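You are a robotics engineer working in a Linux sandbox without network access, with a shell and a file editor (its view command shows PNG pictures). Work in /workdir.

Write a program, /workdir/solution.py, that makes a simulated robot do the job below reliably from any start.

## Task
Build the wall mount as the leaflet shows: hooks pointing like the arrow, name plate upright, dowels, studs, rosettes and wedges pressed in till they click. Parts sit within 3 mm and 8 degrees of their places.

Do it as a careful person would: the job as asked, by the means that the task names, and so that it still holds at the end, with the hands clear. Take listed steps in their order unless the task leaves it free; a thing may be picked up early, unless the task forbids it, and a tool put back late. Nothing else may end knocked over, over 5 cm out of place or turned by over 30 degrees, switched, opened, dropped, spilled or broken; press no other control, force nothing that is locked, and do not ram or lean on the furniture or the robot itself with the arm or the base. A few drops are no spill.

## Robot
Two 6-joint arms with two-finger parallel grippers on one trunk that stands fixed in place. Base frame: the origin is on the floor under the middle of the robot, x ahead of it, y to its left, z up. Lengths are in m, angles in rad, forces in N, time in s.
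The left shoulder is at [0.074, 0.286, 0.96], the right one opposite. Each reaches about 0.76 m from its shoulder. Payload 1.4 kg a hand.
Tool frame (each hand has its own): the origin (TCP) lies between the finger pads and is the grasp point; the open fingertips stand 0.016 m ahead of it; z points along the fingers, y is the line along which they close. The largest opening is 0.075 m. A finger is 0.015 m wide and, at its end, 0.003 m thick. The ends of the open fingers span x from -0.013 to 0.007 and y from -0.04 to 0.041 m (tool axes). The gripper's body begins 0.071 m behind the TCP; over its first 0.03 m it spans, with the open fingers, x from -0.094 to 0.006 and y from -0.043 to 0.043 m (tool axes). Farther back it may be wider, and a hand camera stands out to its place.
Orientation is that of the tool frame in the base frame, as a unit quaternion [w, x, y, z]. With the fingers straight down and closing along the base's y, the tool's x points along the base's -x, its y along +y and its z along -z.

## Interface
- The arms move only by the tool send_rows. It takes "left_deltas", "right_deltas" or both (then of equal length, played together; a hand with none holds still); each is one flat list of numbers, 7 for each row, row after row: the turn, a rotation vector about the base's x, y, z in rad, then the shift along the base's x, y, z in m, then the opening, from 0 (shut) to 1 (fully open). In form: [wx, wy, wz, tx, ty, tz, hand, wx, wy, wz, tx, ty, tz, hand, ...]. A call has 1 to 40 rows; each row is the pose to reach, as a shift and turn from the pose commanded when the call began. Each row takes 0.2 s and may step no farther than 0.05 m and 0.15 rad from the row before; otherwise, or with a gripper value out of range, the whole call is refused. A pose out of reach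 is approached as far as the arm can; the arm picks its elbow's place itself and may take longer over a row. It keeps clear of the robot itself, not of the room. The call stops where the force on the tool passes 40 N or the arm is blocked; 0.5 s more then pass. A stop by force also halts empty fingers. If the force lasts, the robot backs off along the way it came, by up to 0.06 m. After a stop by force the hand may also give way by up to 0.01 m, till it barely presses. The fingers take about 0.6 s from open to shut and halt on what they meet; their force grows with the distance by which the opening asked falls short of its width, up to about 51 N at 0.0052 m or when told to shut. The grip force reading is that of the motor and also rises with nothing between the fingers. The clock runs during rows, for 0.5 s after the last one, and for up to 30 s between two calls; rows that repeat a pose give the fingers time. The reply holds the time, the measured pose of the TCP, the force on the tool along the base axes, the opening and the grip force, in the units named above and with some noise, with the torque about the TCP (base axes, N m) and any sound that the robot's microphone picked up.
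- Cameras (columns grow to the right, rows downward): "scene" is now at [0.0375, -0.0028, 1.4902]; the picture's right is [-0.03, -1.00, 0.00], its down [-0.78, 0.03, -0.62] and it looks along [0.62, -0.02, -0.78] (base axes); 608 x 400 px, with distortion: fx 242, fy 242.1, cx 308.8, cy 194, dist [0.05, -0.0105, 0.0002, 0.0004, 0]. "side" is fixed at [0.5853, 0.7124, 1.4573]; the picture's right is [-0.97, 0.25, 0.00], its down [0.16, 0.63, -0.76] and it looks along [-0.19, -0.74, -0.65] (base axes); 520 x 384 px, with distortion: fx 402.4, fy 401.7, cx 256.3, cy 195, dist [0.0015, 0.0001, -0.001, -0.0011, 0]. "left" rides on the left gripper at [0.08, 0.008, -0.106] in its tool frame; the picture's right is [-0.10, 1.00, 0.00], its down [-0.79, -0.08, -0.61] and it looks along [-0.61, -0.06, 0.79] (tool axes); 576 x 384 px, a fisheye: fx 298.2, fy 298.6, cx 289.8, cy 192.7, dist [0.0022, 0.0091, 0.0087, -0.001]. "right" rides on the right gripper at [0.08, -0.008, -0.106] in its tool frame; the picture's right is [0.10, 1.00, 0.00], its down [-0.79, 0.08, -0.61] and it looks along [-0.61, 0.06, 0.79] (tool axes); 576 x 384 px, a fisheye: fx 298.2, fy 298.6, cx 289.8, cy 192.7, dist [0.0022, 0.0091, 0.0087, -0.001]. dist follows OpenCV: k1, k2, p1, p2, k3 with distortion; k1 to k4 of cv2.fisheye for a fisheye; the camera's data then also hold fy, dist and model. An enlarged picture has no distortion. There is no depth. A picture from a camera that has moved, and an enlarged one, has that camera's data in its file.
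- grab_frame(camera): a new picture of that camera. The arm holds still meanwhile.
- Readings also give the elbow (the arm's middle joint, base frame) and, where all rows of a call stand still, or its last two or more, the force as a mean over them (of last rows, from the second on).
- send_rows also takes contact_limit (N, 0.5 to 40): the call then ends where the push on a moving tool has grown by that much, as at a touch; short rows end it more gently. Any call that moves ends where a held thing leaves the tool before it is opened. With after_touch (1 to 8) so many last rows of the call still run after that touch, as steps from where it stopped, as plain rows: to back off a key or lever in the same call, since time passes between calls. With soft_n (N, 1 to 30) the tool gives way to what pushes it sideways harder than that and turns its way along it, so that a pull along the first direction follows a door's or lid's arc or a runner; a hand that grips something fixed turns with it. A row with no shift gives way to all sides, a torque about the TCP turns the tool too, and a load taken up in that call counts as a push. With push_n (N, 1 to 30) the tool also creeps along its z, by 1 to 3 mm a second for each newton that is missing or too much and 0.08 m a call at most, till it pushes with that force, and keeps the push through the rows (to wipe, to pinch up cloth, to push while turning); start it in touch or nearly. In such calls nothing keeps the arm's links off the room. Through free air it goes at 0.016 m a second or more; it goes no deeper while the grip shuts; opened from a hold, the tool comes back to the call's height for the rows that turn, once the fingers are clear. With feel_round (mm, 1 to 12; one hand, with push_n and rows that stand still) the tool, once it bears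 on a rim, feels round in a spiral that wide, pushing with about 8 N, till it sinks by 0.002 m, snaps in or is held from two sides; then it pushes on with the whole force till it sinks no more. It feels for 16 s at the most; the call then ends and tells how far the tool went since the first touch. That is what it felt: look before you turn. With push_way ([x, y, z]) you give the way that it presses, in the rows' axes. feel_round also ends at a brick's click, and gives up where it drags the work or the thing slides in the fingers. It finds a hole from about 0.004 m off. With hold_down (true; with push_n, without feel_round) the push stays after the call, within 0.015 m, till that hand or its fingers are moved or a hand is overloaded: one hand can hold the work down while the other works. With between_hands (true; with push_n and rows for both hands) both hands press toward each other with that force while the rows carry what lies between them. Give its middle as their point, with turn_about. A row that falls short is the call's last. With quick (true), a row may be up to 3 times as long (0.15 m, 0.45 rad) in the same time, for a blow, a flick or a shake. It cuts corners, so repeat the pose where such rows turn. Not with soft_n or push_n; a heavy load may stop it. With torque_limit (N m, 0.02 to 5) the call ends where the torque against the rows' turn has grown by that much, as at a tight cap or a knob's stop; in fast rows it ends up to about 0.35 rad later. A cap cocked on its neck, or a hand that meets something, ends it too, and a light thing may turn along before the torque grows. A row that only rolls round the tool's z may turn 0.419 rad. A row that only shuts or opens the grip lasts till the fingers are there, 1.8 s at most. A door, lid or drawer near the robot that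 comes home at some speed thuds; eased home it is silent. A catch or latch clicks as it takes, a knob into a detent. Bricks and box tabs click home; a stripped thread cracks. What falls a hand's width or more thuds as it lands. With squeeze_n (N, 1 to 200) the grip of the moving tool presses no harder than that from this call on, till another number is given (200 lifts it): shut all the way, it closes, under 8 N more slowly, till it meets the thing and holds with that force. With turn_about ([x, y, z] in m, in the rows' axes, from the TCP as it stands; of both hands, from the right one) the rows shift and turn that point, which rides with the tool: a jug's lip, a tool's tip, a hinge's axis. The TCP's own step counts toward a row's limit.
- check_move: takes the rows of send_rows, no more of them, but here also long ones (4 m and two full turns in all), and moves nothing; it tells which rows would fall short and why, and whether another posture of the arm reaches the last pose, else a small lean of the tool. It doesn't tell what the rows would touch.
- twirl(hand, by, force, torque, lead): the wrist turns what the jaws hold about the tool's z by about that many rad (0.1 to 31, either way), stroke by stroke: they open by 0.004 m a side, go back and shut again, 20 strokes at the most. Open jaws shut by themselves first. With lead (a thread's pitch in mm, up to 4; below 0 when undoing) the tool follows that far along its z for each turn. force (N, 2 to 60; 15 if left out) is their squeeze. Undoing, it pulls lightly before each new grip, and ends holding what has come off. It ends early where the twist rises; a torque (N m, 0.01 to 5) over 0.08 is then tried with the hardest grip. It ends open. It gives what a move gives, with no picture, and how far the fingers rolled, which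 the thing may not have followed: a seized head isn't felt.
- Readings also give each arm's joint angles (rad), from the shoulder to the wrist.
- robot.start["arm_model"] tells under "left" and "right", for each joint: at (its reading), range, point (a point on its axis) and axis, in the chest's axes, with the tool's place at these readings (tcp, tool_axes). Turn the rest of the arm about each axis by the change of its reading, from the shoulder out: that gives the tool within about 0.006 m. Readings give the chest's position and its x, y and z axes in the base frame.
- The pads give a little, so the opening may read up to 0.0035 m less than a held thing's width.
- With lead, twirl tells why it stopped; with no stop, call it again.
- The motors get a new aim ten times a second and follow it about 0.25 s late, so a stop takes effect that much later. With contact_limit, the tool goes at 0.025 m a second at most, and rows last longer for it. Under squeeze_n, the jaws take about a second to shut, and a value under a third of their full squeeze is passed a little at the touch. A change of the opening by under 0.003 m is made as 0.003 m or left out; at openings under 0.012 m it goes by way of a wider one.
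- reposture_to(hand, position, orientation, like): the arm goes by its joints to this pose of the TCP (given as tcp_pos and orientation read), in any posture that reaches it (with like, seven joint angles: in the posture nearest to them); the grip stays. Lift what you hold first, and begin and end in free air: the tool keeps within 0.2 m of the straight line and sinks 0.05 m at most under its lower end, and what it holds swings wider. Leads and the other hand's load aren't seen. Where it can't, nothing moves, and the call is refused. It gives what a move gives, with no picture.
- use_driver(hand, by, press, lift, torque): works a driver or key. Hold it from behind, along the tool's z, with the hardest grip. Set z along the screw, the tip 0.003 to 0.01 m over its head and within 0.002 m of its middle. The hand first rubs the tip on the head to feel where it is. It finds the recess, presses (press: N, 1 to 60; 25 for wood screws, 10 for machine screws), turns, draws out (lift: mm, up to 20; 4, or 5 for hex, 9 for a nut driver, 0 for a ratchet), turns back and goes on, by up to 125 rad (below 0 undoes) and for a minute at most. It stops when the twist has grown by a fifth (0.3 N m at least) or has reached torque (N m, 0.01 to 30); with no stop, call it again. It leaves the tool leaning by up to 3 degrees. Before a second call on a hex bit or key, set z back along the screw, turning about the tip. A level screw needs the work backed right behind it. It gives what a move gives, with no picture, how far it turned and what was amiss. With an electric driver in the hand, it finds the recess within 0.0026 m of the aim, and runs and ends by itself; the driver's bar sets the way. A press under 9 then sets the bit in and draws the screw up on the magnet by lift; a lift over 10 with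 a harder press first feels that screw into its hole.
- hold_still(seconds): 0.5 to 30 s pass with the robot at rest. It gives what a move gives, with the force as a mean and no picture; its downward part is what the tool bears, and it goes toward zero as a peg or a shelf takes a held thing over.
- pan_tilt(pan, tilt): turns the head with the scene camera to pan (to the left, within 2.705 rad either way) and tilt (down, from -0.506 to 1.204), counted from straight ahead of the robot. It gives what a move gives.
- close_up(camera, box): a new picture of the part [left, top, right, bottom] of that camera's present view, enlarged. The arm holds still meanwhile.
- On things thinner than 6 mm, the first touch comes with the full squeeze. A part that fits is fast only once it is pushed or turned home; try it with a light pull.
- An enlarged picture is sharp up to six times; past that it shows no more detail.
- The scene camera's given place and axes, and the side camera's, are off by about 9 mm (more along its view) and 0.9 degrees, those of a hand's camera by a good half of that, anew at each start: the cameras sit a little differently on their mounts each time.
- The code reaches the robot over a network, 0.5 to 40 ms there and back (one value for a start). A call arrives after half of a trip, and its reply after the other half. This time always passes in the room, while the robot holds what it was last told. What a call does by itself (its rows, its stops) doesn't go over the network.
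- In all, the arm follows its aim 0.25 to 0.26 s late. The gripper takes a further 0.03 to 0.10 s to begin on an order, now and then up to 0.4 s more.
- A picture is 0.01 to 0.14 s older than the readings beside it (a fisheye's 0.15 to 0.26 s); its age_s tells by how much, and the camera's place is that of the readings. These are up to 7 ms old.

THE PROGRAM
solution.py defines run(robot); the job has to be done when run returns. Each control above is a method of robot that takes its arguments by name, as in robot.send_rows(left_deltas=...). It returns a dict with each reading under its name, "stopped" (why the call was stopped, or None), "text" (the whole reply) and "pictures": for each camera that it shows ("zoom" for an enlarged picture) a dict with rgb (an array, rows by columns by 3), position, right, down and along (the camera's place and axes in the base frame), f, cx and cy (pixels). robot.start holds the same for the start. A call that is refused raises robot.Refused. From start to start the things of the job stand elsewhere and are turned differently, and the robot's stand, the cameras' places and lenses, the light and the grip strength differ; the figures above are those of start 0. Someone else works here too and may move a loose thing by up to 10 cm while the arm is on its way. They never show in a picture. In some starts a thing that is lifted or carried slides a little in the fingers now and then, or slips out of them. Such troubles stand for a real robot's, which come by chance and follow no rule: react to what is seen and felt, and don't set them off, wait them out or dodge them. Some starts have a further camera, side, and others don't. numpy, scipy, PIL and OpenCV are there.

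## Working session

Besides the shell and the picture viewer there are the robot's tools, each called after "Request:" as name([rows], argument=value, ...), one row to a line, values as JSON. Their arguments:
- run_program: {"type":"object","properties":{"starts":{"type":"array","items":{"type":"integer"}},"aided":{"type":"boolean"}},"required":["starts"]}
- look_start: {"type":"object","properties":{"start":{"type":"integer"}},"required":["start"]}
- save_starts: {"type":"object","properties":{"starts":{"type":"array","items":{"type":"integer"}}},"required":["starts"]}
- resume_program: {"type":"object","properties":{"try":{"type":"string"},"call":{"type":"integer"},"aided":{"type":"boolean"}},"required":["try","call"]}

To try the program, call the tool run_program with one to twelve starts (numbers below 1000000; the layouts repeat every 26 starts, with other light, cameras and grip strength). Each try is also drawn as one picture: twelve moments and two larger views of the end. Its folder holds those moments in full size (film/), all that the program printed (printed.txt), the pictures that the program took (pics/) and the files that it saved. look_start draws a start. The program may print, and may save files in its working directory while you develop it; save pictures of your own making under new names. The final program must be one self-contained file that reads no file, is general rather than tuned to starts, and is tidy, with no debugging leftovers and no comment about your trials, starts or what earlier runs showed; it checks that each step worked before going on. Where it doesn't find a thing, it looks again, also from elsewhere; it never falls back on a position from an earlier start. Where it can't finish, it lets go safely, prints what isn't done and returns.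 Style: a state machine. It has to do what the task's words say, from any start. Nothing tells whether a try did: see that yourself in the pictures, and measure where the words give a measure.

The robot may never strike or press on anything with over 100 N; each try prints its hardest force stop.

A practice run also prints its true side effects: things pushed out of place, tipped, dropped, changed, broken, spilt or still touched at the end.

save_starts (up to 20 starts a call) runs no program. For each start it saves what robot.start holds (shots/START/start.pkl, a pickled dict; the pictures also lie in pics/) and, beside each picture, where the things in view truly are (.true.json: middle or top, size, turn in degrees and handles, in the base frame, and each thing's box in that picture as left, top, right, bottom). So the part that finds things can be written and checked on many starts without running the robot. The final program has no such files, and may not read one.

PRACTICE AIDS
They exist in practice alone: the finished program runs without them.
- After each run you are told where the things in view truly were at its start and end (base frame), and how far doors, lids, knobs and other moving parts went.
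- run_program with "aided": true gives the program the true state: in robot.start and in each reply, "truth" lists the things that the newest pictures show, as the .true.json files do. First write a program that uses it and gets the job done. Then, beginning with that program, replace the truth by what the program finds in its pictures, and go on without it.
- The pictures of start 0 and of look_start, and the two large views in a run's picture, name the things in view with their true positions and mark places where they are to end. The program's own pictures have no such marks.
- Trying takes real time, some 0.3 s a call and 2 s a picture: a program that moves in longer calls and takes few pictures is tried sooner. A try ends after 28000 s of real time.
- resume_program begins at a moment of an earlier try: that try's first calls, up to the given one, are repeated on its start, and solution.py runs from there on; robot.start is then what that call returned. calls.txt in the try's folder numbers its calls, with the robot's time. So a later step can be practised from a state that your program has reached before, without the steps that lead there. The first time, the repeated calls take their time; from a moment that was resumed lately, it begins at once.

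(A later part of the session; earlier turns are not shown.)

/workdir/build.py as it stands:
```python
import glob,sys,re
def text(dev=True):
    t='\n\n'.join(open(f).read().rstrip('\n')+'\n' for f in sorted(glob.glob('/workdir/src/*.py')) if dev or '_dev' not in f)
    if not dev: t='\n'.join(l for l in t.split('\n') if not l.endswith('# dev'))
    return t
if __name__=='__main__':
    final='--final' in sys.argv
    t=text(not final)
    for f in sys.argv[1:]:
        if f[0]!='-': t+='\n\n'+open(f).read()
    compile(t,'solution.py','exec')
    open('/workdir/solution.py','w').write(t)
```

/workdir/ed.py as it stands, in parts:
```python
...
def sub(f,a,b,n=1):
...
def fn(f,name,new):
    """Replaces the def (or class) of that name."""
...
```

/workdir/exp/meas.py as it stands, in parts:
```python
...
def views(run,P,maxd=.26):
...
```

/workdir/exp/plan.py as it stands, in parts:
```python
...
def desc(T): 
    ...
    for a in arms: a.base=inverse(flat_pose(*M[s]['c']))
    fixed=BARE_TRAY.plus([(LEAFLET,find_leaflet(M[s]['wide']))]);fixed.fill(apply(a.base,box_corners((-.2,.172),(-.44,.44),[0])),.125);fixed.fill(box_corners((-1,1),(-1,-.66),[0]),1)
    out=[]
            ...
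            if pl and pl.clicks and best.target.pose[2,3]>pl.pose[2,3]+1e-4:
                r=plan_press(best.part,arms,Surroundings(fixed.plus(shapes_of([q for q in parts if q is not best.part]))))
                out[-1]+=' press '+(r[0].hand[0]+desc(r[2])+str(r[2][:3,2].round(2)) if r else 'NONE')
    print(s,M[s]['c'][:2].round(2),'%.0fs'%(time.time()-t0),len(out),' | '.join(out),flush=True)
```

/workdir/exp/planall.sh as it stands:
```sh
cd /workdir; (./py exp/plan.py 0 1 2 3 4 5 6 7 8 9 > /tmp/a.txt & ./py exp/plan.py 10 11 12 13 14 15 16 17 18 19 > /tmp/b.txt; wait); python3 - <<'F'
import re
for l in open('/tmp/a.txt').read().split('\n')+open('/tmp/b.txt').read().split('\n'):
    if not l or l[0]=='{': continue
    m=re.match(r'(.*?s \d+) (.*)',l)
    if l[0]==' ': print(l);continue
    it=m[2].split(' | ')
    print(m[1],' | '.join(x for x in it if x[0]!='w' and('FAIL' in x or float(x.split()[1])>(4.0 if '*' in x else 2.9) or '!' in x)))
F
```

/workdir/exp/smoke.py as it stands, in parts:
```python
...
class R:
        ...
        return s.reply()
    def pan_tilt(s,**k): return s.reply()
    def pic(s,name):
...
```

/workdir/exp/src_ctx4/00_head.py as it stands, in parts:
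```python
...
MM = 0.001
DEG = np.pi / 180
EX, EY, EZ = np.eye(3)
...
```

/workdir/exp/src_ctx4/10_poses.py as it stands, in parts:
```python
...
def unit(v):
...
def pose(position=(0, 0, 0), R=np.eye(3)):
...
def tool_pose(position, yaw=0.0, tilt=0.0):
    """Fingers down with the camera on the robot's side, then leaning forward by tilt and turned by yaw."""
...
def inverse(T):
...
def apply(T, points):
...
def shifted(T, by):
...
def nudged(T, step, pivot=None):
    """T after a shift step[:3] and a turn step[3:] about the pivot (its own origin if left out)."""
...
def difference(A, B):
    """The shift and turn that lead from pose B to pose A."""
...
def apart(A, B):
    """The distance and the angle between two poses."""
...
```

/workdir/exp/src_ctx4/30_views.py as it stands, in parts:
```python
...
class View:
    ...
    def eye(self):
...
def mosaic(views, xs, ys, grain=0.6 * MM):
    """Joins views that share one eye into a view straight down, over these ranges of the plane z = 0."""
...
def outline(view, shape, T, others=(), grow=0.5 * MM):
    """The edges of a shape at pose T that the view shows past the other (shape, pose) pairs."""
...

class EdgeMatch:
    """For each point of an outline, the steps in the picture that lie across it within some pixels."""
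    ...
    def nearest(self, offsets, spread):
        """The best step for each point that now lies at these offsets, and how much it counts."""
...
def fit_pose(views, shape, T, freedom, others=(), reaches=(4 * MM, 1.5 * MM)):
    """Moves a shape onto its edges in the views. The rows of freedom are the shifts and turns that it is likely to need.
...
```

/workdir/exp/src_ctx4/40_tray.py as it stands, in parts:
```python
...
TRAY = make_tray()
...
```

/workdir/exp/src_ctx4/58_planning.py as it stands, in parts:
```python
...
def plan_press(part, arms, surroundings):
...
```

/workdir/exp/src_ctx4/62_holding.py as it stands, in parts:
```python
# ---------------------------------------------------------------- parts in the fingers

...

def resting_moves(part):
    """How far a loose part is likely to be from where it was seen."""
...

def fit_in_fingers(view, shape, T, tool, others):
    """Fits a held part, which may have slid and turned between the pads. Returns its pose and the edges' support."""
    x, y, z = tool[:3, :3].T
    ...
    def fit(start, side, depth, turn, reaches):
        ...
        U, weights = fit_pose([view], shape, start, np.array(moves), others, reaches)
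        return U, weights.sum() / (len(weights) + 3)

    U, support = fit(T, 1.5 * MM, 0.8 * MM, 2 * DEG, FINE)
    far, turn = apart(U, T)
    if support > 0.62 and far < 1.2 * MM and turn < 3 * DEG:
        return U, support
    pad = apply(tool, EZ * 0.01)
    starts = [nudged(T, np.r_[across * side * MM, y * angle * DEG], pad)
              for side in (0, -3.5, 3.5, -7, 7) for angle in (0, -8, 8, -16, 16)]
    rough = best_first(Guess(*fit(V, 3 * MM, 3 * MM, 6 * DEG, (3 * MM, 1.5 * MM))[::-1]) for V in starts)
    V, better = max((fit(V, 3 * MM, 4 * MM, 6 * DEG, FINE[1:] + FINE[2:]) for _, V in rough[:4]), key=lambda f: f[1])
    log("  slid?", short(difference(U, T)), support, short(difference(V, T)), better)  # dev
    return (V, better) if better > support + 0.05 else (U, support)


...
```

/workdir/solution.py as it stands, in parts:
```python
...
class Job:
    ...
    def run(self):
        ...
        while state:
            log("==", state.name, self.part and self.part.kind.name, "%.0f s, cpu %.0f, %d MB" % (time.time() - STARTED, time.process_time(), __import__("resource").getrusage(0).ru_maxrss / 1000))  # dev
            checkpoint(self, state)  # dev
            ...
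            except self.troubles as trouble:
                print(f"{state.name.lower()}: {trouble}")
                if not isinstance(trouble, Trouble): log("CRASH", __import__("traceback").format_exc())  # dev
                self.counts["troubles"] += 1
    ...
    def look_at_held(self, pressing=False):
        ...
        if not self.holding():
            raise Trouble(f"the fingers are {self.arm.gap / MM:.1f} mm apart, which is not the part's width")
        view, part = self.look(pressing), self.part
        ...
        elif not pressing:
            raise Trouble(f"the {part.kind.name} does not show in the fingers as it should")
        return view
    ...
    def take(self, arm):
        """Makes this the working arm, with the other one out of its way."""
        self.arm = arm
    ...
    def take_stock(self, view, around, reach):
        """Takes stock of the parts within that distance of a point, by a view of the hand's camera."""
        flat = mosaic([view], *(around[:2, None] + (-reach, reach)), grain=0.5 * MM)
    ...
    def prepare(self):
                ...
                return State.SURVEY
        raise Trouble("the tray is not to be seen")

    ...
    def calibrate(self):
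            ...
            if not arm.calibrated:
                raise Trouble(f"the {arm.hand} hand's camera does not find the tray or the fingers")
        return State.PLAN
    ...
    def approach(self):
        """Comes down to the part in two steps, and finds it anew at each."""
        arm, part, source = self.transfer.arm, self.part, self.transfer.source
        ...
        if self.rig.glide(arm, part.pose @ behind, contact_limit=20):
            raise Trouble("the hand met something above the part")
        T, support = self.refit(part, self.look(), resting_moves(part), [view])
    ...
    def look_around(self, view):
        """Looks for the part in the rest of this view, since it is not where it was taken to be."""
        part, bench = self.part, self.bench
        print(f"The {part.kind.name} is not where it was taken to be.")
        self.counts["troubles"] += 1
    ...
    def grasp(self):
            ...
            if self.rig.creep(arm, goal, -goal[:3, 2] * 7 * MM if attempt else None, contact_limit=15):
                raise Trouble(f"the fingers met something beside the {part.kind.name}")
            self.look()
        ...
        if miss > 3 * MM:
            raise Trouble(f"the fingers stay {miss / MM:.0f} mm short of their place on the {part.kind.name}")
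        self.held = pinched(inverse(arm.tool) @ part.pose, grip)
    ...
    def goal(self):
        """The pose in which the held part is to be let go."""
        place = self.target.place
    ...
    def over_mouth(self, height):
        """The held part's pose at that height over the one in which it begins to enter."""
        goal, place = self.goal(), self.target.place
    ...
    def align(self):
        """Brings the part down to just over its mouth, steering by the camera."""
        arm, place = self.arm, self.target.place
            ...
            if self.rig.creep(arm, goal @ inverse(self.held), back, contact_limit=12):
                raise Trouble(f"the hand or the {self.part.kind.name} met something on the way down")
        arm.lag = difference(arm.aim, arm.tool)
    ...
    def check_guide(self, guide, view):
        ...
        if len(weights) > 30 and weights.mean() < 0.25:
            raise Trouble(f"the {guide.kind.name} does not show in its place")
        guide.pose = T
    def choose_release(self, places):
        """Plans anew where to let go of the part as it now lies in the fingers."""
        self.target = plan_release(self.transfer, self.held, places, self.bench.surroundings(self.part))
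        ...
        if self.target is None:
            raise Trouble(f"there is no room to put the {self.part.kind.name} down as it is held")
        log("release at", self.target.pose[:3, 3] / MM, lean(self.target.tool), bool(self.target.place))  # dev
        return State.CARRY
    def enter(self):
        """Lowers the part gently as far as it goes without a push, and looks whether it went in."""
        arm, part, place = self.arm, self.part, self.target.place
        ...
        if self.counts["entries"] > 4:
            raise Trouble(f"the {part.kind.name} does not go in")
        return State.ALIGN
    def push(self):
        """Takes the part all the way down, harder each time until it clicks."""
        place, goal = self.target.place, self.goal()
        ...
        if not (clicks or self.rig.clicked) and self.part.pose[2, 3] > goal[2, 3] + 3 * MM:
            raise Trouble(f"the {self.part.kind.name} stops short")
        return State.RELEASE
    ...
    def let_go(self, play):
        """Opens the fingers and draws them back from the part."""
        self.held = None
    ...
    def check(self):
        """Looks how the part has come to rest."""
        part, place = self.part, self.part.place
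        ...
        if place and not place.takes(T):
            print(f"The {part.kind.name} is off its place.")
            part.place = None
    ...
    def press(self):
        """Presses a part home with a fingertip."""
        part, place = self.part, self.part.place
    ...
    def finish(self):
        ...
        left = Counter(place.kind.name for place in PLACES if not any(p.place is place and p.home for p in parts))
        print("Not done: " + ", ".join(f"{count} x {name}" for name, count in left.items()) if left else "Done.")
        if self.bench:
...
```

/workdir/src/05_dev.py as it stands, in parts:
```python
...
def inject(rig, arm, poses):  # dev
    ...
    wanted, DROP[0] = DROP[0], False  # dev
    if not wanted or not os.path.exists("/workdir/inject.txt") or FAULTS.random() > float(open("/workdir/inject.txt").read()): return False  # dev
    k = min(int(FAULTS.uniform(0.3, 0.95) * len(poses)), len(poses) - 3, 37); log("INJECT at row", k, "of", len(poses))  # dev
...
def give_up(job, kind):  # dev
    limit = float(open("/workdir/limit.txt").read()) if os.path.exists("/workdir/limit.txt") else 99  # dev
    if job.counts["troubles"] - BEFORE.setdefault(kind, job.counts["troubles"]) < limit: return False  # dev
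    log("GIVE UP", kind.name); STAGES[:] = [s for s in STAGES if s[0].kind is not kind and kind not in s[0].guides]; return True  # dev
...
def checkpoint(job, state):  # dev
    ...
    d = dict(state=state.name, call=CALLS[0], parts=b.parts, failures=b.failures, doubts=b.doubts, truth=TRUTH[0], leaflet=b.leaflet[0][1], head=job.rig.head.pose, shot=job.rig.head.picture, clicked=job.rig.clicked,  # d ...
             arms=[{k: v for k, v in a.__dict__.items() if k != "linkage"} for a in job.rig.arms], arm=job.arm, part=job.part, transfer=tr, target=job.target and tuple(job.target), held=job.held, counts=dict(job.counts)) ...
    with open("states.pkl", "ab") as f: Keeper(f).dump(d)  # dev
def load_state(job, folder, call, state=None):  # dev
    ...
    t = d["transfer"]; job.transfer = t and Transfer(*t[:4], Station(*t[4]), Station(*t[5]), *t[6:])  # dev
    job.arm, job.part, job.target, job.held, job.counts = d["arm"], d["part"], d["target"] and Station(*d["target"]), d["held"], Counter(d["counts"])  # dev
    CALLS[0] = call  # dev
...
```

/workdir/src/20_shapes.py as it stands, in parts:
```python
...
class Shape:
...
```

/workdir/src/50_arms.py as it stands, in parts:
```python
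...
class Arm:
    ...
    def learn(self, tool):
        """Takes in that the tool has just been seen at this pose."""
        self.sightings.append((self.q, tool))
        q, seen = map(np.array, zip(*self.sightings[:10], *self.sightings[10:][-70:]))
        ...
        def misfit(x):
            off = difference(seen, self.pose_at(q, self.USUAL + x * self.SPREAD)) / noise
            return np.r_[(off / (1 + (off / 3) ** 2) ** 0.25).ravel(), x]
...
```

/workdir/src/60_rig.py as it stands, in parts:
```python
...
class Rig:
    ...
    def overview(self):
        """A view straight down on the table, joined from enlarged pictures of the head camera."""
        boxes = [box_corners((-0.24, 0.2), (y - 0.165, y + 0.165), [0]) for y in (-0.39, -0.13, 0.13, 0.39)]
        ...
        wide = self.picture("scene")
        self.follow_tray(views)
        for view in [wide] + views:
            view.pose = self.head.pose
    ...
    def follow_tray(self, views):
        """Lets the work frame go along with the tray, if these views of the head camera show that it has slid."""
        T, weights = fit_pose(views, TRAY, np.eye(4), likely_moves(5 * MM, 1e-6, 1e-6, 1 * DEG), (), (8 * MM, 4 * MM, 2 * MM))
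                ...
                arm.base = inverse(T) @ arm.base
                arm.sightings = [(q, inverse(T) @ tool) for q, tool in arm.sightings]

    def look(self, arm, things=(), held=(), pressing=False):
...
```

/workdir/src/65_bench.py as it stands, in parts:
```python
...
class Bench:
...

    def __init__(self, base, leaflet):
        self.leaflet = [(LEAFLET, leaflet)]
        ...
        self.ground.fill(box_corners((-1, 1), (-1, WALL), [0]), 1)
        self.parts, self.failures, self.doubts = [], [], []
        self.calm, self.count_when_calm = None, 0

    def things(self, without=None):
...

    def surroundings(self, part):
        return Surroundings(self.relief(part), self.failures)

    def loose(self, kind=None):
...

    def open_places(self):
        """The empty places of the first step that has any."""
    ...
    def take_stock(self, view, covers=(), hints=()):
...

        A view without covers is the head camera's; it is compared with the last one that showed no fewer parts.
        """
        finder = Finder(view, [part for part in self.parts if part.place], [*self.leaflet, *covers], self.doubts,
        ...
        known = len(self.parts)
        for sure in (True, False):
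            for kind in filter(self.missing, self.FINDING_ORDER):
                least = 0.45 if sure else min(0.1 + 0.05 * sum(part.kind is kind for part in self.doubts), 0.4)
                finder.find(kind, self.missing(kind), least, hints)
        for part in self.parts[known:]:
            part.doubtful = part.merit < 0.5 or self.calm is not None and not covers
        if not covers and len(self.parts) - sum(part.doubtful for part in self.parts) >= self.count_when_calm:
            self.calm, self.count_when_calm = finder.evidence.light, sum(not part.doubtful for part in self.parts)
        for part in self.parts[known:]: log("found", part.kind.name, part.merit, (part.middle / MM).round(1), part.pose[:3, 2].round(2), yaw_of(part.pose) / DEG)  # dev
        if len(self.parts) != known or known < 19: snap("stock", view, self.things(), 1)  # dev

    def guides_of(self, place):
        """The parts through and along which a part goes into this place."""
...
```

```bash
cd /workdir; cat > src/70_job.py <<'F'
# ---------------------------------------------------------------- the job

State = enum.Enum("State", "PREPARE SURVEY CALIBRATE PLAN SEARCH EXAMINE APPROACH GRASP CARRY ALIGN ENTER PUSH RELEASE "
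                           "CHECK PRESS DRAG RECOVER FINISH")
# Tool poses of the left hand from which its camera sees the tray: place, yaw and tilt in degrees.
CALIBRATION_POSES = [((-0.1, 0.1, 0.17), 0, 35), ((-0.08, 0.12, 0.15), -80, 10), ((-0.12, 0, 0.16), -30, 20),
                     ((-0.1, 0.25, 0.15), 60, 15), ((-0.05, 0.3, 0.14), 0, 30)]
SEARCH_POSES = [((-0.02, 0.1, 0.2), 0, 0), ((0, 0.36, 0.2), 0, 0), ((0.1, 0.3, 0.2), 0, 15),
                ((-0.1, 0.2, 0.2), -80, 0), ((-0.1, 0.45, 0.2), 60, 0)]
# How far along the line of sight, where the camera is least sure, a part is aimed off at each try to enter.
ENTRY_OFFSETS = np.array([0, 1, -1, 2, -2]) * MM
MOST_SETBACKS = 60
MOST_LAG = np.repeat([6 * MM, 1.5 * DEG], 3)


class Job:
    """The state machine. Each state is a method that returns the next state; whatever goes wrong leads to RECOVER."""

    def __init__(self, robot):
        self.rig = Rig(robot)
        self.bench = None
        self.arm = self.part = self.transfer = self.target = self.held = None
        self.setbacks = 0.0
        self.tries = Counter()

    def run(self):
        state = State.PREPARE
        state = resumed(self, state)  # dev
        while state:
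            log("==", state.name, self.part and self.part.kind.name, "%.0f s, cpu %.0f, %d MB" % (time.time() - STARTED, time.process_time(), __import__("resource").getrusage(0).ru_maxrss / 1000))  # dev
            checkpoint(self, state)  # dev
            try:
                state = getattr(self, state.name.lower())()
            except Exception as trouble:
                self.note(f"{state.name.lower()}: {trouble}")
                if not isinstance(trouble, Trouble): log("CRASH", __import__("traceback").format_exc())  # dev
                state = None if state is State.FINISH else State.RECOVER if self.bench else State.FINISH
            if state and self.setbacks > MOST_SETBACKS + (0 if self.held is None else 5):
                state = State.FINISH

    def note(self, setback):
        print(setback)
        self.setbacks += 1

    # ------------------------------------------------------------ looking

    def look(self, pressing=False):
        held = [] if self.held is None else [(self.part.kind.shape, self.held)]
        return self.rig.look(self.arm, self.bench.things(self.part if held else None), held, pressing)

    def fingers_in(self, view):
        """The gripper's shape and pose in a view of the hand's camera."""
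        return gripper_shape(round(self.arm.gap / MM)), view.pose @ inverse(self.arm.mount)

    def hiding(self, view, part):
        """What may hide a part in a view of the hand's camera: the fingers, the tray, and other parts."""
        near = [other for other in self.bench.parts if other is not part
                and np.linalg.norm(other.middle - view.eye) < np.linalg.norm(part.middle - view.eye) + 0.1]
        return [self.fingers_in(view), (TRAY, np.eye(4)), *shapes_of(near)]

    def shows(self, view, part):
        return share_shown(view, part.kind.shape, part.pose, self.hiding(view, part)) > 0.35

    def refit(self, part, wide, earlier=()):
        """Finds a part that stands by itself anew in a view of the hand's camera. Returns whether it is there."""
        close, others = self.rig.look_closely(self.arm, wide, part), self.hiding(wide, part)
        support, T = fit_at_rest(part, close, others, earlier)
        log("refit", part.kind.name, short(difference(T, part.pose)), support, "at", (T[:3, 3] / MM).round(1))  # dev
        snap("refit", close, [(part.kind.shape, T)], others=others)  # dev
        if support < (0.35 if earlier else max(0.48 - 0.04 * self.bench.doubted(part.kind), 0.33)):
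            return False
        part.pose, part.seen_closely, part.doubtful = T, True, False
        return True

    def look_at_held(self, pressing=False):
        """Finds the part in the fingers anew, unless other parts hide it, and sets its pose. Returns the wide view."""
        if abs(self.held_width() - self.transfer.width) > 3 * MM:
            raise Trouble(f"the fingers are {self.arm.gap / MM:.1f} mm apart, which is not the part's width")
        view, part = self.look(pressing), self.part
        shape, tool, others = part.kind.shape, self.fingers_in(view)[1], self.hiding(view, part)
        part.pose = tool @ self.held
        shown = share_shown(view, shape, part.pose, others) / (share_shown(view, shape, part.pose, others[:2]) + 0.01)
        if shown < 0.48:
            log("held hidden", shown, "at", (part.pose[:3, 3] / MM).round(1))  # dev
            return view
        close = self.rig.look_closely(self.arm, view, part)
        support, T = fit_in_fingers(close, shape, part.pose, tool, others, 0.05 + 0.3 * (1 - shown))
        log("held", short(difference(inverse(tool) @ T, self.held)), support, shown, "at", (T[:3, 3] / MM).round(1), "axis", (T[:2, 2] / DEG).round(1))  # dev
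        snap("held", close, [(part.kind.shape, T)], others=others)  # dev
        if support > 0.35:
            part.pose, self.held = T, inverse(tool) @ T
        elif not pressing:
            raise Trouble(f"the {part.kind.name} does not show in the fingers as it should")
        return view

    def held_width(self):
        return self.arm.gap + 1.5 * MM

    def look_from(self, arm, place, yaw, tilt):
        """Takes the arm to a pose that is given for the left hand. Returns its camera's view, or None."""
        self.take(arm)
        arm.opening = 1.0
        T = tool_pose(np.multiply(place, (1, arm.side, 1)), yaw * DEG * arm.side, tilt * DEG)
        self.rig.travel(arm, arm.within_reach(T), self.bench.relief())
        if not arm.mount_known:
            self.rig.find_fingers(arm)
        return self.look() if arm.mount_known else None

    def take_stock(self, view, around, reach, hints=()):
        """Takes stock of the parts within that distance of a point, by a view of the hand's camera."""
        flat = mosaic([view], *(around[:2, None] + (-reach, reach)), grain=0.5 * MM)
        self.bench.take_stock(flat, [self.fingers_in(view)], hints)

    def look_around(self, view):
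        """Looks for the part in the rest of this view, since it is not where it was taken to be."""
        part, bench = self.part, self.bench
        self.note(f"The {part.kind.name} is not where it was taken to be.")
        bench.parts.remove(part)
        bench.doubts.append(part)
        missing = bench.missing(part.kind)
        self.take_stock(view, part.middle, 0.16, [part.middle])
        return State.PLAN if bench.missing(part.kind) < missing else State.SURVEY

    def check_guides(self, view):
        """Makes sure that the parts through and along which the held one is to go are in their places."""
        for guide in self.bench.guides_of(self.target.place):
            if self.shows(view, guide):
                T, weights = fit_pose([view], guide.kind.shape, guide.pose, likely_moves(1 * MM, 1e-5, 1e-4, 1 * DEG),
                                      self.hiding(view, guide), (4 * MM, 2 * MM, 0.8 * MM))
                log("guide", guide.kind.name, short(difference(T, guide.place.pose)), len(weights), weights.mean())  # dev
                if weights.mean() > 0.25:
                    guide.pose = guide.pose if guide.kind is HOOK else T
                elif not self.tries[guide, self.target.place]:
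                    self.tries[guide, self.target.place] += 1
                    raise Trouble(f"the {guide.kind.name} does not show in its place")

    # ------------------------------------------------------------ moving

    def take(self, arm):
        """Makes this the working arm, with the other one out of its way."""
        self.arm = arm
        for other in self.rig.arms:
            if other is not arm:
                self.rig.park(other, self.bench.relief)

    def goal(self):
        """The pose in which the held part is to be let go."""
        place = self.target.place
        return nudged(self.target.pose, self.bench.play_at(place)) if place else self.target.pose

    def over_mouth(self, height):
        """The held part's pose at that height over the one in which it begins to enter."""
        goal, place = self.goal(), self.target.place
        if place:
            return shifted(goal, place.mouth(height)[:3, 3] - self.target.pose[:3, 3])
        depth = -self.bench.relief(self.part).grown(2).clearance(apply(goal, self.part.kind.shape.skin))
        return shifted(goal, EZ * (max(depth, 0) + height))

    def choose_release(self, places):
        """Plans anew where to let go of the part as it now lies in the fingers."""
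        self.target = plan_release(self.transfer, self.held, places, self.bench.surroundings(self.part)) or self.target
        self.setbacks += 0.25
        log("release at", self.target.pose[:3, 3] / MM, lean(self.target.tool), bool(self.target.place))  # dev
        if apart(self.target.pose @ inverse(self.held), self.target.tool)[0] > MM:
            raise Trouble(f"there is no room to put the {self.part.kind.name} down as it is held")
        return State.CARRY

    def press_down(self, tool, clicks):
        for force in (17, 24, 30) if clicks else (2,):
            self.rig.bear(self.arm, tool, force)
            if self.rig.clicked:
                break

    def let_go(self, play):
        """Opens the fingers and draws them back from the part."""
        self.held = None
        self.rig.glide(self.arm, self.arm.tool @ pose(-EZ * self.transfer.retreat), wait=2,
                       opening=min((self.transfer.width + 2 * play) / FULL_GAP, 1.0))

    def set_down(self):
        """Lowers what the hand holds till it meets something, and lets it go."""
        arm = self.arm
        room = self.bench.relief(self.part).clearance(apply(arm.tool, hand_points(arm.gap)))
        self.rig.glide(arm, shifted(arm.aim, -EZ * max(room - 2 * MM, 0)), stride=3 * MM, contact_limit=8)
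        self.let_go(4 * MM)

    def hover(self, arm, gap, goal):
        """Brings the fingers, with that gap, to a pose just over a part, steering by the camera."""
        self.take(arm)
        arm.opening = gap / FULL_GAP
        self.rig.travel(arm, arm.raised(goal, goal[2, 3] + 0.025), self.bench.relief())
        self.look()
        for _ in range(3):
            if self.rig.creep(arm, goal, EZ * 8 * MM, contact_limit=15):
                raise Trouble(f"the fingers met something above the {self.part.kind.name}")
            self.look()
            arm.lag = np.clip(difference(arm.aim, arm.tool), -MOST_LAG, MOST_LAG)
            log("miss", short(difference(arm.tool, goal)))  # dev
            if np.linalg.norm((arm.tool - goal)[:2, 3]) < 0.8 * MM:
                break
        self.rig.clicked = False

    def after_push(self):
        """A click tells that the part is home; without one, it takes a look."""
        part = self.part
        if part.place and part.place.clicks and self.rig.clicked:
            part.pose, part.home = part.place.pose, True
            log("placed", part.kind.name, "clicked")  # dev
            return State.SURVEY
        return State.CHECK

    # ------------------------------------------------------------ states

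    def prepare(self):
        """Finds the tray and the leaflet with the head camera."""
        if self.bench is None:
            for arm in self.rig.arms:
                self.rig.follow(arm, [arm.parked])
        for pan, tilt in ((0.0, 1.0), (0.1, 0.9), (-0.1, 1.1)):
            self.rig.call("pan_tilt", pan=pan, tilt=tilt)
            if self.rig.find_tray():
                self.bench = Bench(self.rig.arms[0].base, find_leaflet(self.rig.head), self.bench and self.bench.parts)
                return State.SURVEY
        raise Trouble("the tray is not to be seen")

    def survey(self):
        """Takes stock of the parts with the head camera."""
        self.part = None
        self.take(None)
        view = self.rig.overview()
        if view is None:
            self.note("The tray is not where it was seen.")
            return State.PREPARE
        self.bench.take_stock(view)
        return State.PLAN if all(arm.calibrated for arm in self.rig.arms) else State.CALIBRATE

    def calibrate(self):
        """Learns how each arm's readings err, from views of the tray."""
        for arm in self.rig.arms:
            for lookout in CALIBRATION_POSES * 2:
                if not arm.calibrated:
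                    self.look_from(arm, *lookout)
            if not arm.calibrated:
                raise Trouble(f"the {arm.hand} hand's camera does not find the tray or the fingers")
        return State.PLAN

    def plan(self):
        """Chooses the part to be dealt with next, and what to do with it."""
        bench, places = self.bench, self.bench.open_places()
        self.transfer = None
        self.part = next((part for part in bench.parts if part.doubtful), None)
        if self.part:
            return State.EXAMINE
        bench.settle()
        self.part = next((part for part in bench.parts if part.place and not part.home), None)
        if self.part:
            return State.PRESS
        if places and give_up(self, places[0].kind): return State.PLAN  # dev
        if not places:
            return State.FINISH
        if not bench.loose(places[0].kind):
            return State.SEARCH
        self.transfer = bench.next_transfer(places, self.rig.arms)
        if self.transfer is None:
            self.part = min(bench.loose(places[0].kind), key=lambda part: part.seen_closely)
            return State.DRAG if self.part.seen_closely else State.EXAMINE
        self.part, self.target = self.transfer.part, self.transfer.target
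        self.part.pose = self.transfer.source.pose
        self.setbacks += 0 if self.target.place else 0.25
        log("plan", self.transfer.arm.hand, self.transfer.cost, "width", self.transfer.width / MM, *[(lean(s.tool), s.play / MM, (s.pose[:3, 3] / MM).round(1)) for s in (self.transfer.source, self.target)], "grip", (inverse(self.part.pose) @ self.transfer.source.tool)[:3, 3] / MM)  # dev
        return State.APPROACH

    def search(self):
        """Looks for a missing part with a hand's camera, from another pose each time."""
        kind = self.bench.open_places()[0].kind
        sweep, turn = divmod(self.tries["search", kind], len(SEARCH_POSES))
        self.tries["search", kind] += 1
        if sweep == 4:
            self.note(f"No loose {kind.name} is to be seen.")
            return State.FINISH
        view = self.look_from(self.rig.arms[sweep % 2], *SEARCH_POSES[turn])
        self.take_stock(view, self.arm.tool[:3, 3], 0.25)
        return State.SURVEY if turn == len(SEARCH_POSES) - 1 else State.PLAN

    def examine(self):
        """Takes a hand's camera to where it sees the part well."""
        self.tries["examine", self.part] += 1
        self.setbacks += 0.25
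        found = plan_look(self.part, self.rig.arms, self.bench.surroundings())
        if found is None or self.tries["examine", self.part] > 8:
            self.part.seen_closely, self.part.doubtful = True, False
            return State.PLAN
        arm, tool = found
        log("examine", arm.hand, lean(tool), tool[:3, 3] / MM)  # dev
        self.take(arm)
        arm.opening = 1.0
        self.rig.travel(arm, tool, self.bench.relief())
        return State.CHECK

    def approach(self):
        """Comes down to the part in two steps, and finds it anew at each."""
        arm, part, source = self.transfer.arm, self.part, self.transfer.source
        self.take(arm)
        behind = inverse(source.pose) @ source.tool @ pose(-EZ * self.transfer.retreat)
        arm.opening = min((self.transfer.width + 2 * source.play) / FULL_GAP, 1.0)
        T = part.pose @ behind
        self.rig.travel(arm, arm.raised(T, T[2, 3] + 0.05), self.bench.relief())
        view = self.look()
        if not self.shows(view, part):
            if not part.seen_closely:
                return State.EXAMINE
        elif not self.refit(part, view):
            return self.look_around(view)
        if self.bench.place_taken_by(part):
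            return State.CHECK
        far, turn = apart(part.pose, source.pose)
        if far > 4 * MM or turn > 8 * DEG:
            self.setbacks += 0.25
            return State.PLAN
        T = part.pose
        if self.rig.glide(arm, T @ behind, contact_limit=20):
            raise Trouble("the hand met something above the part")
        near = self.look()
        if self.shows(near, part) and not self.refit(part, near, [view]):
            return self.look_around(near)
        if apart(part.pose, T)[0] > 4 * MM:
            raise Trouble(f"the {part.kind.name} has moved")
        return State.GRASP

    def grasp(self):
        """Brings the fingers round the part, shuts them, and looks how it lies between them."""
        arm, part = self.arm, self.part
        grip = inverse(self.transfer.source.pose) @ self.transfer.source.tool
        goal = part.pose @ grip
        for attempt in range(3):
            if self.rig.creep(arm, goal, -goal[:3, 2] * 7 * MM if attempt else None, contact_limit=15):
                raise Trouble(f"the fingers met something beside the {part.kind.name}")
            self.look()
            miss = apart(arm.tool, goal)[0]
            log("miss", short(difference(arm.tool, goal)))  # dev
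            if miss < 1.4 * MM:
                break
            arm.lag = np.clip(difference(arm.aim, arm.tool), -3 * MM, 3 * MM)
        if miss > 3 * MM:
            raise Trouble(f"the fingers stay {miss / MM:.0f} mm short of their place on the {part.kind.name}")
        self.rig.set_gap(arm, 0)
        if abs(self.held_width() - self.transfer.width) > 3 * MM:
            self.let_go(self.transfer.source.play)
            part.doubtful = True
            raise Trouble(f"the fingers did not shut on the {part.kind.name} as planned")
        self.held = pinched(inverse(arm.tool) @ part.pose, grip)
        self.tries["recover"] = 0
        self.look_at_held(pressing=True)
        return State.CARRY

    def carry(self):
        """Takes the part over its target, high enough for the camera to see it past the other parts."""
        arm, relief, skin = self.arm, self.bench.relief(self.part), self.part.kind.shape.skin
        poses = shifted(self.over_mouth(14 * MM), np.outer(np.arange(4) * 15 * MM, EZ))
        tools = poses @ inverse(self.held)
        sights = [relief.openness(tool[None, :3] @ CAMERA, apply(T, skin[::7]))[0] for T, tool in zip(poses, tools)]
        best = (np.minimum(sights, 0.85) - (arm.margin(tools) < 0.05)).argmax()
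        DROP[0] = True  # dev
        self.rig.travel(arm, tools[best], relief, apply(self.held, skin[::len(skin) // 300 + 1]),
                        leaving=[arm.raised(arm.tool, arm.tool[2, 3] + 0.022)])
        self.tries["enter"] = 0
        return State.ALIGN

    def align(self):
        """Brings the part down to just over its mouth, steering by the camera."""
        arm, place = self.arm, self.target.place
        sideways = np.cross(EZ, unit(arm.tool[:3, 3] - arm.shoulder))
        back = EZ * 8 * MM + sideways * np.copysign(3 * MM, -sideways[0])
        for attempt in range(7):
            view = self.look_at_held()
            far, turn = apart(self.target.pose @ inverse(self.held), self.target.tool)
            if far > 3.5 * MM or turn > 4 * DEG:
                return self.choose_release(self.bench.open_places() if place else [])
            if place and attempt < 2:
                self.check_guides(view)
            sight = unit((self.part.middle - view.eye) * (1, 1, 0))
            goal = shifted(self.over_mouth(3 * MM), sight * ENTRY_OFFSETS[self.tries["enter"]])
            miss = difference(self.part.pose, goal)
            log("miss", short(miss))  # dev
            if attempt == 6 or attempt and fits_mouth(self.part.kind, miss, (0.85 + 0.15 * attempt) * (1 if place else 2)):
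                break
            if attempt:
                arm.lag = np.clip(arm.lag + 0.8 * (difference(arm.aim, arm.tool) - arm.lag), -MOST_LAG, MOST_LAG)
            if self.rig.creep(arm, goal @ inverse(self.held), back, contact_limit=12):
                raise Trouble(f"the hand or the {self.part.kind.name} met something on the way down")
        arm.lag = difference(arm.aim, arm.tool)
        self.rig.clicked = False
        return State.ENTER

    def enter(self):
        """Lowers the part gently as far as it goes without a push, and looks whether it went in."""
        arm, part, place = self.arm, self.part, self.target.place
        rim = place.last_rim if place else self.over_mouth(0)[2, 3]
        low = max(self.goal()[2, 3], place.pose[2, 3] + 4 * MM if place and place.clicks else -1)
        if rim - low < 3 * MM:
            return State.PUSH
        self.rig.glide(arm, shifted(arm.aim, EZ * (low - MM - part.pose[2, 3])), stride=1.5 * MM, contact_limit=12)
        self.look_at_held(pressing=True)
        if part.pose[2, 3] < rim - 2.2 * MM:
            return State.PUSH
        log("BLOCKED")  # dev
        self.rig.glide(arm, shifted(arm.tool, EZ * (self.over_mouth(10 * MM) - part.pose)[2, 3]), stride=3 * MM)
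        self.tries["enter"] += 1
        if self.tries["enter"] == len(ENTRY_OFFSETS):
            raise Trouble(f"the {part.kind.name} does not go in")
        return State.ALIGN

    def push(self):
        """Takes the part all the way down, harder each time until it clicks."""
        place, goal = self.target.place, self.goal()
        clicks = place and place.clicks and goal[2, 3] < place.pose[2, 3] + MM
        self.press_down(goal @ inverse(self.held), clicks)
        if not (clicks or self.rig.clicked):
            self.look_at_held(pressing=True)
            if self.part.pose[2, 3] > goal[2, 3] + 3 * MM:
                raise Trouble(f"the {self.part.kind.name} stops short")
        else:
            self.part.pose = goal
        return State.RELEASE

    def release(self):
        self.let_go(self.target.play)
        self.part.place = self.target.place
        if self.part.place:
            self.part.pose = self.part.place.nearest(self.part.pose)
        return self.after_push()

    def check(self):
        """Looks how the part has come to rest."""
        part = self.part
        view = self.look()
        if not self.shows(view, part):
            self.bench.failures.append(self.arm.tool)
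            return State.EXAMINE
        expected = part.doubtful
        if not self.refit(part, view):
            return self.look_around(view)
        place = part.place or self.bench.place_taken_by(part)
        if place and place.takes(part.pose):
            part.place, part.pose = place, place.nearest(part.pose)
            down = part.pose[2, 3] < place.pose[2, 3] + 1.5 * MM
            part.home = down and (not place.clicks or self.tries["press", place] >= 2)
            log("placed", part.kind.name, short(difference(part.pose, place.pose)), "home", part.home)  # dev
        elif place:
            self.note(f"The {part.kind.name} is off its place.")
            part.place, part.home = None, False
        return State.PLAN if expected or part.place and not part.home else State.SURVEY

    def press(self):
        """Presses a part home with a fingertip."""
        part, place = self.part, self.part.place
        self.tries["press", place] += 1
        gap, proud = 8 * MM * (part.kind is WEDGE), max(part.pose[2, 3] - place.pose[2, 3], 0)
        top = apply(part.pose, EZ * part.kind.shape.corners[:, 2].max()) - EZ * proud
        found = plan_touch(top, gap, self.rig.arms, self.bench.surroundings(part))
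        if found is None or self.tries["press", place] > 6:
            self.note(f"The {part.kind.name} cannot be pressed home.")
            return State.FINISH
        arm, down = found
        log("press", arm.hand, lean(down), down[:3, 3] / MM)  # dev
        self.hover(arm, gap, shifted(down, EZ * (proud + 3 * MM)))
        self.press_down(down, True)
        self.rig.glide(arm, shifted(down, EZ * (proud + 0.03)))
        return self.after_push()

    def drag(self):
        """Draws a part that no hand can take as it lies into the open, with a fingertip."""
        self.note(f"No hand can take the {self.part.kind.name} as it lies.")
        self.tries["drag"] += 1
        found = plan_drag(self.part, self.rig.arms, self.bench.surroundings(self.part))
        if found is None or self.tries["drag"] > 8:
            return State.FINISH
        arm, down, stroke = found
        log("drag", arm.hand, lean(down), down[:3, 3] / MM, stroke / MM)  # dev
        self.hover(arm, 0.0, shifted(down, EZ * 3 * MM))
        self.rig.bear(arm, down, 4, stroke)
        self.rig.glide(arm, shifted(down, stroke + EZ * 0.03))
        self.part.seen_closely = False
        return State.SURVEY

    def recover(self):
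        """Finds a safe way to be rid of what the hand holds, and goes back to looking."""
        arm, part = self.arm, self.part
        if arm and part:
            self.bench.failures.append(arm.tool)
        if self.held is None:
            return State.SURVEY
        self.tries["recover"] += 1
        for guide in self.bench.guides_of(self.target.place) if self.target.place else ():
            guide.doubtful = True
        self.rig.set_gap(arm, 0)
        if arm.gap < 2 * MM:
            print(f"The {part.kind.name} has left the fingers.")
            self.held, part.pose, part.seen_closely = None, self.transfer.source.pose, False
            return State.SURVEY
        self.transfer = self.transfer._replace(width=self.held_width())
        if self.tries["recover"] < 3:
            return self.choose_release([])
        part.seen_closely = False
        self.set_down()
        return State.SURVEY

    def finish(self):
        """Tells what is left undone, and takes the hands away."""
        parts = self.bench.parts if self.bench else []
        left = Counter(place.kind.name for place in PLACES if not any(p.place is place and p.home for p in parts))
        inspect(self)  # dev
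        print("Not done: " + ", ".join(f"{count} x {name}" for name, count in left.items()) if left else "Done.")
        if self.held is not None:
            self.set_down()
        if self.bench:
            self.take(None)
        return None


def run(robot):
    Job(robot).run()
F
python3 - <<'F'
import sys; sys.path.insert(0,'/workdir'); from ed import *
sub('30_views.py','class EdgeMatch:','''def share_shown(view, shape, T, others):
    """The share of a shape's edges that the view shows past the others."""
    return len(outline(view, shape, T, others).points) / len(shape.seen_from(apply(inverse(T), view.eye)))


class EdgeMatch:''')
sub('62_holding.py','# ---------------------------------------------------------------- parts in the fingers','# ---------------------------------------------------------------- parts seen from near')
fn('62_holding.py','resting_moves','''def likely_moves_of(part):
    """How far a part that stands by itself is likely to be from where it was seen."""
    if part.place:
        return likely_moves(1 * MM, 2 * MM, 2 * DEG, 2 * DEG)
    level = any(abs(part.pose[2, :3] @ rest.pose[2, :3]) > 0.995 for rest in part.kind.rests[:2])
    spins = is_round(part.kind) and abs(part.pose[2, 2]) > 0.97
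    return likely_moves(2 * MM, (0.3 if level else 1.5) * MM, (1 if level else 4) * DEG, 1e-4 if spins else 5 * DEG)


def fit_at_rest(part, close, others, earlier):
    """The edges' support and the pose of a part that stands by itself, by a close-up and by earlier views."""
    kind, moves = part.kind, likely_moves_of(part)

    def fit(T):
        T, _ = fit_pose([close], kind.shape, T, moves, others, (5 * MM, 2 * MM))
        T, _ = fit_pose([*earlier, close], kind.shape, T, moves, others, FINE[1:3])
        T, weights = fit_pose([close], kind.shape, T, moves * 0.1, others, FINE[2:3])
        return Guess(weights.sum() / (len(weights) + 3), T)

    best = fit(part.pose)
    if not part.seen_closely:
        rivals = [Guess(support - 0.06, T) for support, T in map(fit, turned_over(kind, best.pose))]
        best = best_first([best, *rivals])[0]
    if kind is PLATE and abs(best.pose[2, 2]) > 0.7 and not earlier:
        T, clear = read_label(close, best.pose)
        log("label", clear, apart(T, best.pose)[1])  # dev
        best = Guess(best.score, T) if clear > 0.08 else best
    return best
''')
sub('62_holding.py','''def fit_in_fingers(view, shape, T, tool, others):
    """Fits a held part, which may have slid and turned between the pads. Returns its pose and the edges' support."""''','''def fit_in_fingers(view, shape, T, tool, others, margin):
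    """The edges' support and the pose of a held part. A pose far from T has to be better by the margin."""''')
sub('62_holding.py','''        return U, weights.sum() / (len(weights) + 3)

    U, support = fit(T, 1.5 * MM, 0.8 * MM, 2 * DEG, FINE)
    far, turn = apart(U, T)
    if support > 0.62 and far < 1.2 * MM and turn < 3 * DEG:
        return U, support
''','''        return Guess(weights.sum() / (len(weights) + 3), U)

    near = fit(T, 1.5 * MM, 0.8 * MM, 2 * DEG, FINE)
    far, turn = apart(near.pose, T)
    if near.score > 0.62 and far < 1.2 * MM and turn < 3 * DEG:
        return near
''')
sub('62_holding.py','''    rough = best_first(Guess(*fit(V, 3 * MM, 3 * MM, 6 * DEG, (3 * MM, 1.5 * MM))[::-1]) for V in starts)
    V, better = max((fit(V, 3 * MM, 4 * MM, 6 * DEG, FINE[1:] + FINE[2:]) for _, V in rough[:4]), key=lambda f: f[1])
    log("  slid?", short(difference(U, T)), support, short(difference(V, T)), better)  # dev
    return (V, better) if better > support + 0.05 else (U, support)
''','''    rough = best_first(fit(V, 3 * MM, 3 * MM, 6 * DEG, (3 * MM, 1.5 * MM)) for V in starts)
    slid = best_first(fit(V, 3 * MM, 4 * MM, 6 * DEG, FINE[1:] + FINE[2:]) for _, V in rough[:4])[0]
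    log("  slid?", short(difference(near.pose, T)), near.score, short(difference(slid.pose, T)), slid.score)  # dev
    return slid if slid.score > near.score + margin else near
''')
sub('65_bench.py','def __init__(self, base, leaflet):','def __init__(self, base, leaflet, parts=None):')
sub('65_bench.py','''        self.parts, self.failures, self.doubts = [], [], []
        self.calm, self.count_when_calm = None, 0
''','''        self.parts, self.failures, self.doubts = parts or [], [], []
        self.latest, self.calm, self.count_when_calm = None, None, 0
''')
sub('65_bench.py','''    def surroundings(self, part):
        return Surroundings(self.relief(part), self.failures)
''','''    def surroundings(self, without=None):
        return Surroundings(self.relief(without), self.failures)
''')
sub('65_bench.py','''    def open_places(self):''','''    def doubted(self, kind):
        return sum(part.kind is kind for part in self.doubts)

    def open_places(self):''')
sub('65_bench.py','''        A view without covers is the head camera's; it is compared with the last one that showed no fewer parts.
''','''        A view without covers is the head camera's, and is compared with the calm one. Without hints, what is
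        missing is put down where it is likeliest, as a doubtful part.
''')
sub('65_bench.py','''        for sure in (True, False):
            for kind in filter(self.missing, self.FINDING_ORDER):
                least = 0.45 if sure else min(0.1 + 0.05 * sum(part.kind is kind for part in self.doubts), 0.4)
''','''        for sure in (True,) if hints else (True, False):
            for kind in filter(self.missing, self.FINDING_ORDER):
                least = 0.45 if sure else min(0.1 + 0.05 * self.doubted(kind), 0.4)
''')
sub('65_bench.py','''        if not covers and len(self.parts) - sum(part.doubtful for part in self.parts) >= self.count_when_calm:
            self.calm, self.count_when_calm = finder.evidence.light, sum(not part.doubtful for part in self.parts)
''','''        if not covers:
            self.latest = finder.evidence.light
''')
sub('65_bench.py','''    def guides_of(self, place):''','''    def settle(self):
        """Takes the head camera's latest view as the calm one, unless parts have gone missing."""
        if len(self.parts) >= self.count_when_calm:
            self.calm, self.count_when_calm = self.latest, len(self.parts)

    def guides_of(self, place):''')
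sub('50_arms.py','''        self.sightings.append((self.q, tool))''','''        self.sightings.append((self.q, inverse(self.base) @ tool))''')
sub('50_arms.py','''difference(seen, self.pose_at(q, self.USUAL''','''difference(self.base @ seen, self.pose_at(q, self.USUAL''')
fn('60_rig.py','bear','''    def bear(self, arm, goal, force, stroke=np.zeros(3)):
        """Takes the tool to a goal, presses straight down there with that force through a stroke, and eases off again."""
        goal = nudged(goal, arm.lag)
        path, along = arm.straight(arm.aim, goal, 2 * MM), arm.straight(goal, shifted(goal, stroke), 3 * MM)
        rising, falling = ((0.2, 0.4, 0.6, 0.75, 0.9, 1), (1, 0.6, 0.2, 0)) if force > 8 else ((0.5, 1), (0,))
        path += [arm.bearing(path[-1], force * share) for share in rising] + [arm.bearing(q, force) for q in along]
        path += [arm.bearing(along[-1], force * share) for share in falling]
        self.follow(arm, path, rest=2, contact_limit=min(force + 14, 36))
''')
sub('60_rig.py','''        """A view straight down on the table, joined from enlarged pictures of the head camera."""''','''        """A view straight down on the table, joined from enlarged pictures of the head camera; None without the tray."""''')
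sub('60_rig.py','''        self.follow_tray(views)
''','''        if not self.follow_tray(views):
            return None
''')
sub('60_rig.py','''        """Lets the work frame go along with the tray, if these views of the head camera show that it has slid."""''','''        """Lets the work frame go along with the tray if it has slid. Returns whether these views show the tray."""''')
sub('60_rig.py','''                arm.sightings = [(q, inverse(T) @ tool) for q, tool in arm.sightings]
''','''        return weights.mean() > 0.3
''')
sub('05_dev.py','''    if job.counts["troubles"] - BEFORE.setdefault(kind, job.counts["troubles"]) < limit: return False  # dev''','''    if job.setbacks - BEFORE.setdefault(kind, job.setbacks) < limit: return False  # dev''')
sub('05_dev.py','held=job.held, counts=dict(job.counts))','held=job.held, tries=dict(job.tries), setbacks=job.setbacks)')
sub('05_dev.py','''job.held, job.counts = d["arm"], d["part"], d["target"] and Station(*d["target"]), d["held"], Counter(d["counts"])''','''job.held, job.tries, job.setbacks = d["arm"], d["part"], d["target"] and Station(*d["target"]), d["held"], Counter(d.get("tries", {})), d.get("setbacks", 0)''')
open('src/05_dev.py','a').write('''def inspect(job):  # dev
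    if job.held is not None or job.bench is None or os.path.exists("/workdir/noinspect.txt"): return  # dev
    for arm in job.rig.arms:  # dev
        view = job.look_from(arm, (-0.02, 0.06, 0.15), 0, 10)  # dev
        for part in job.bench.parts:  # dev
            if part.place and part.middle[1] * arm.side > -0.01 and job.shows(view, part):  # dev
                s, T = fit_at_rest(part, job.rig.look_closely(arm, view, part), job.hiding(view, part), [view]); log("   final", part.kind.name, short(difference(T, part.place.pose)), s)  # dev
''')
F
grep -n "tray at" runs/014_start*/log.txt | awk '{print $NF}' | sort -n | sed -n '1p;5p;20p;60p'; cat ed.py | head -30
```

```text
0.719
0.727
0.745
0.78
import re
def sub(f,a,b,n=1):
    f='/workdir/src/'+f if '/' not in f else '/workdir/'+f
    t=open(f).read(); assert t.count(a)>=1,(f,a); open(f,'w').write(t.replace(a,b) if n==0 else t.replace(a,b,n))
def fn(f,name,new):
    """Replaces the def (or class) of that name."""
    f='/workdir/src/'+f;L=open(f).read().split('\n')
    i=[k for k,l in enumerate(L) if re.match(r'\s*(def|class) %s\b'%name,l)];assert len(i)==1,(f,name,i);i=i[0]
    ind=len(L[i])-len(L[i].lstrip());j=i+1
    while j<len(L) and (not L[j].strip() or len(L[j])-len(L[j].lstrip())>ind): j+=1
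    while not L[j-1].strip(): j-=1
    new=new.strip('\n').split('\n') if new.strip() else []
    if not new:
        while j<len(L) and not L[j].strip(): j+=1
    open(f,'w').write('\n'.join(L[:i]+new+L[j:]))
```

```bash
cd /workdir; python3 - <<'F'
import sys; sys.path.insert(0,'/workdir'); from ed import *
fn('70_job.py','choose_release','''    def choose_release(self, places):
        """Plans anew where to let go of the part as it now lies in the fingers."""
        target = plan_release(self.transfer, self.held, places, self.bench.surroundings(self.part))
        if target is None:
            raise Trouble(f"there is no room to put the {self.part.kind.name} down as it is held")
        self.target = target
        self.setbacks += 0.25
        log("release at", self.target.pose[:3, 3] / MM, lean(self.target.tool), bool(self.target.place))  # dev
        return State.CARRY
''')
fn('70_job.py','push','''    def push(self):
        """Takes the part all the way down, harder each time until it clicks."""
        place, goal = self.target.place, self.goal()
        clicks = place and place.clicks and goal[2, 3] < place.pose[2, 3] + MM
        self.press_down(goal @ inverse(self.held), clicks)
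        if not self.clicked_into(place):
            self.look_at_held(pressing=True)
            if not clicks and self.part.pose[2, 3] > goal[2, 3] + 3 * MM:
                raise Trouble(f"the {self.part.kind.name} stops short")
        return State.RELEASE
''')
fn('70_job.py','after_push','''    def clicked_into(self, place):
        return place and place.clicks and self.rig.clicked

    def after_push(self):
        """A click tells that the part is home; without one, it takes a look."""
        if not self.clicked_into(self.part.place):
            return State.CHECK
        self.part.pose, self.part.home = self.part.place.pose, True
        log("placed", self.part.kind.name, "clicked")  # dev
        return State.SURVEY
''')
sub('70_job.py','''        expected = part.doubtful
''','''        untouched = part.doubtful
''')
sub('70_job.py','State.PLAN if expected or','State.PLAN if untouched or')
sub('70_job.py','''            self.held, part.pose, part.seen_closely = None, self.transfer.source.pose, False
''','''            self.held, part.pose, part.seen_closely = None, self.transfer.source.pose, False
            self.bench.failures.append(self.transfer.source.tool)
''')
sub('./exp/plan.py',"(-1,-.66)","(-1,WALL)")
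sub('./exp/plan.py',"r=plan_press(best.part,arms,","r=plan_touch(apply(pl.pose,EZ*pl.kind.shape.corners[:,2].max()),8*MM*(pl.kind is WEDGE),arms,")
sub('./exp/plan.py',"r[0].hand[0]+desc(r[2])+str(r[2][:3,2].round(2))","r[0].hand[0]+desc(r[1])+str(r[1][:3,2].round(2))")
F
python3 build.py; ./py exp/smoke.py 012_start19 29 2>&1 | tail -25 | cut -c1-200; time bash exp/planall.sh
```

```text
refit dowel [0.6 0.4 -0.0 | -0.1 0.4 -0.0] 0.121 at [-152.6 -207.7   -0. ]
The dowel is not where it was taken to be.
confirm dowel [-136.2054 -103.0903   17.003 ] None False
confirm plate [-195.8438  -11.942     4.5246] None False
confirm rosette [-197.1324 -300.0923   13.0553] -0.963 False
confirm stud [-117.8862  131.0234   15.0021] None False
confirm batten [ -20.13   -244.9869    7.1813] None False
confirm stud [-205.9516 -360.1903    4.0021] None False
confirm hook [-154.7433  205.4898   35.0389] None False
confirm wedge [-145.0125 -378.1879   18.0001] None False
confirm dowel [ -51.295  -347.4992   17.4327] None False
confirm wedge [ -74.9443 -378.2139   18.0001] None False
confirm hook [-148.5603  264.7791   35.0167] None False
confirm wedge [  -4.8667 -378.2157   18.0001] None False
confirm batten [-20.0849 245.024    7.2357] None False
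confirm wedge [  65.222  -378.2303   18.0001] None False
confirm dowel [ 142.1373 -300.2477    6.0129] None False
confirm rosette [-35.7547 335.226   13.0512] None False
confirm hook [-121.0915  418.5231   35.0368] None False
confirm hook [ 67.4846 384.9535  35.0277] None False
    rosette [-1.0, -1.0]
    dowel [-1.0, -1.0]
== SURVEY dowel 17 s, cpu 18, 436 MB
  #54 t0 left 32  at [-335.8  400.6  351. ] F [0, 0, 0] gap 26.0/0 
     lag [0.0 0.0 0.0 | -0.0 0.0 -0.0]
0 [ 0.54 -0.05] 12s 19 
1 [ 0.49 -0.  ] 18s 22 
2 [0.54 0.05] 17s 23 dR* 4.3 +0/-1>+0/-30
3 [ 0.49 -0.1 ] 20s 23 
4 [0.54 0.05] 15s 20 
5 [0.59 0.1 ] 18s 24 
6 [0.44 0.05] 29s 21 dR* 5.7 +20/3>+20/-0 | dR 3.1 +50/0>-40/165!
7 [ 0.54 -0.05] 22s 22 dR* 4.3 +1/-90>+0/90
8 [0.59 0.1 ] 17s 22 sR 3.0 +40/45>+40/30 press l+15/75[ 0.25 -0.07 -0.97]
9 [0.59 0.05] 17s 22 rL* 4.5 +30/-8>+30/-120
10 [0.54 0.05] 17s 21 
11 [ 0.54 -0.05] 16s 20 
12 [ 0.59 -0.1 ] 13s 20 
13 [ 0.54 -0.  ] 16s 21 
14 [0.49 0.05] 17s 22 pL 2.5 -32/-90>-20/90! | rR* 4.1 -5/-3>-5/-0
15 [ 0.49 -0.  ] 15s 21 
16 [0.44 0.1 ] 14s 20 
17 [0.49 0.05] 15s 21 
18 [0.44 0.05] 22s 23 
19 [ 0.54 -0.  ] 25s 20 dR* 6.8 +40/-27>+40/30!!
real	3m11.731s
user	5m38.459s
sys	0m23.212s
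```

```bash
cd /workdir; echo 6 > limit.txt; grep "^==" runs/014_start45/log.txt | tail -1; free -m
```

```text
== FINISH None 1807 s, cpu 152, 446 MB
               total        used        free      shared  buff/cache   available
Mem:            3984         347        3557          13         313        3637
Swap:              0           0           0
```

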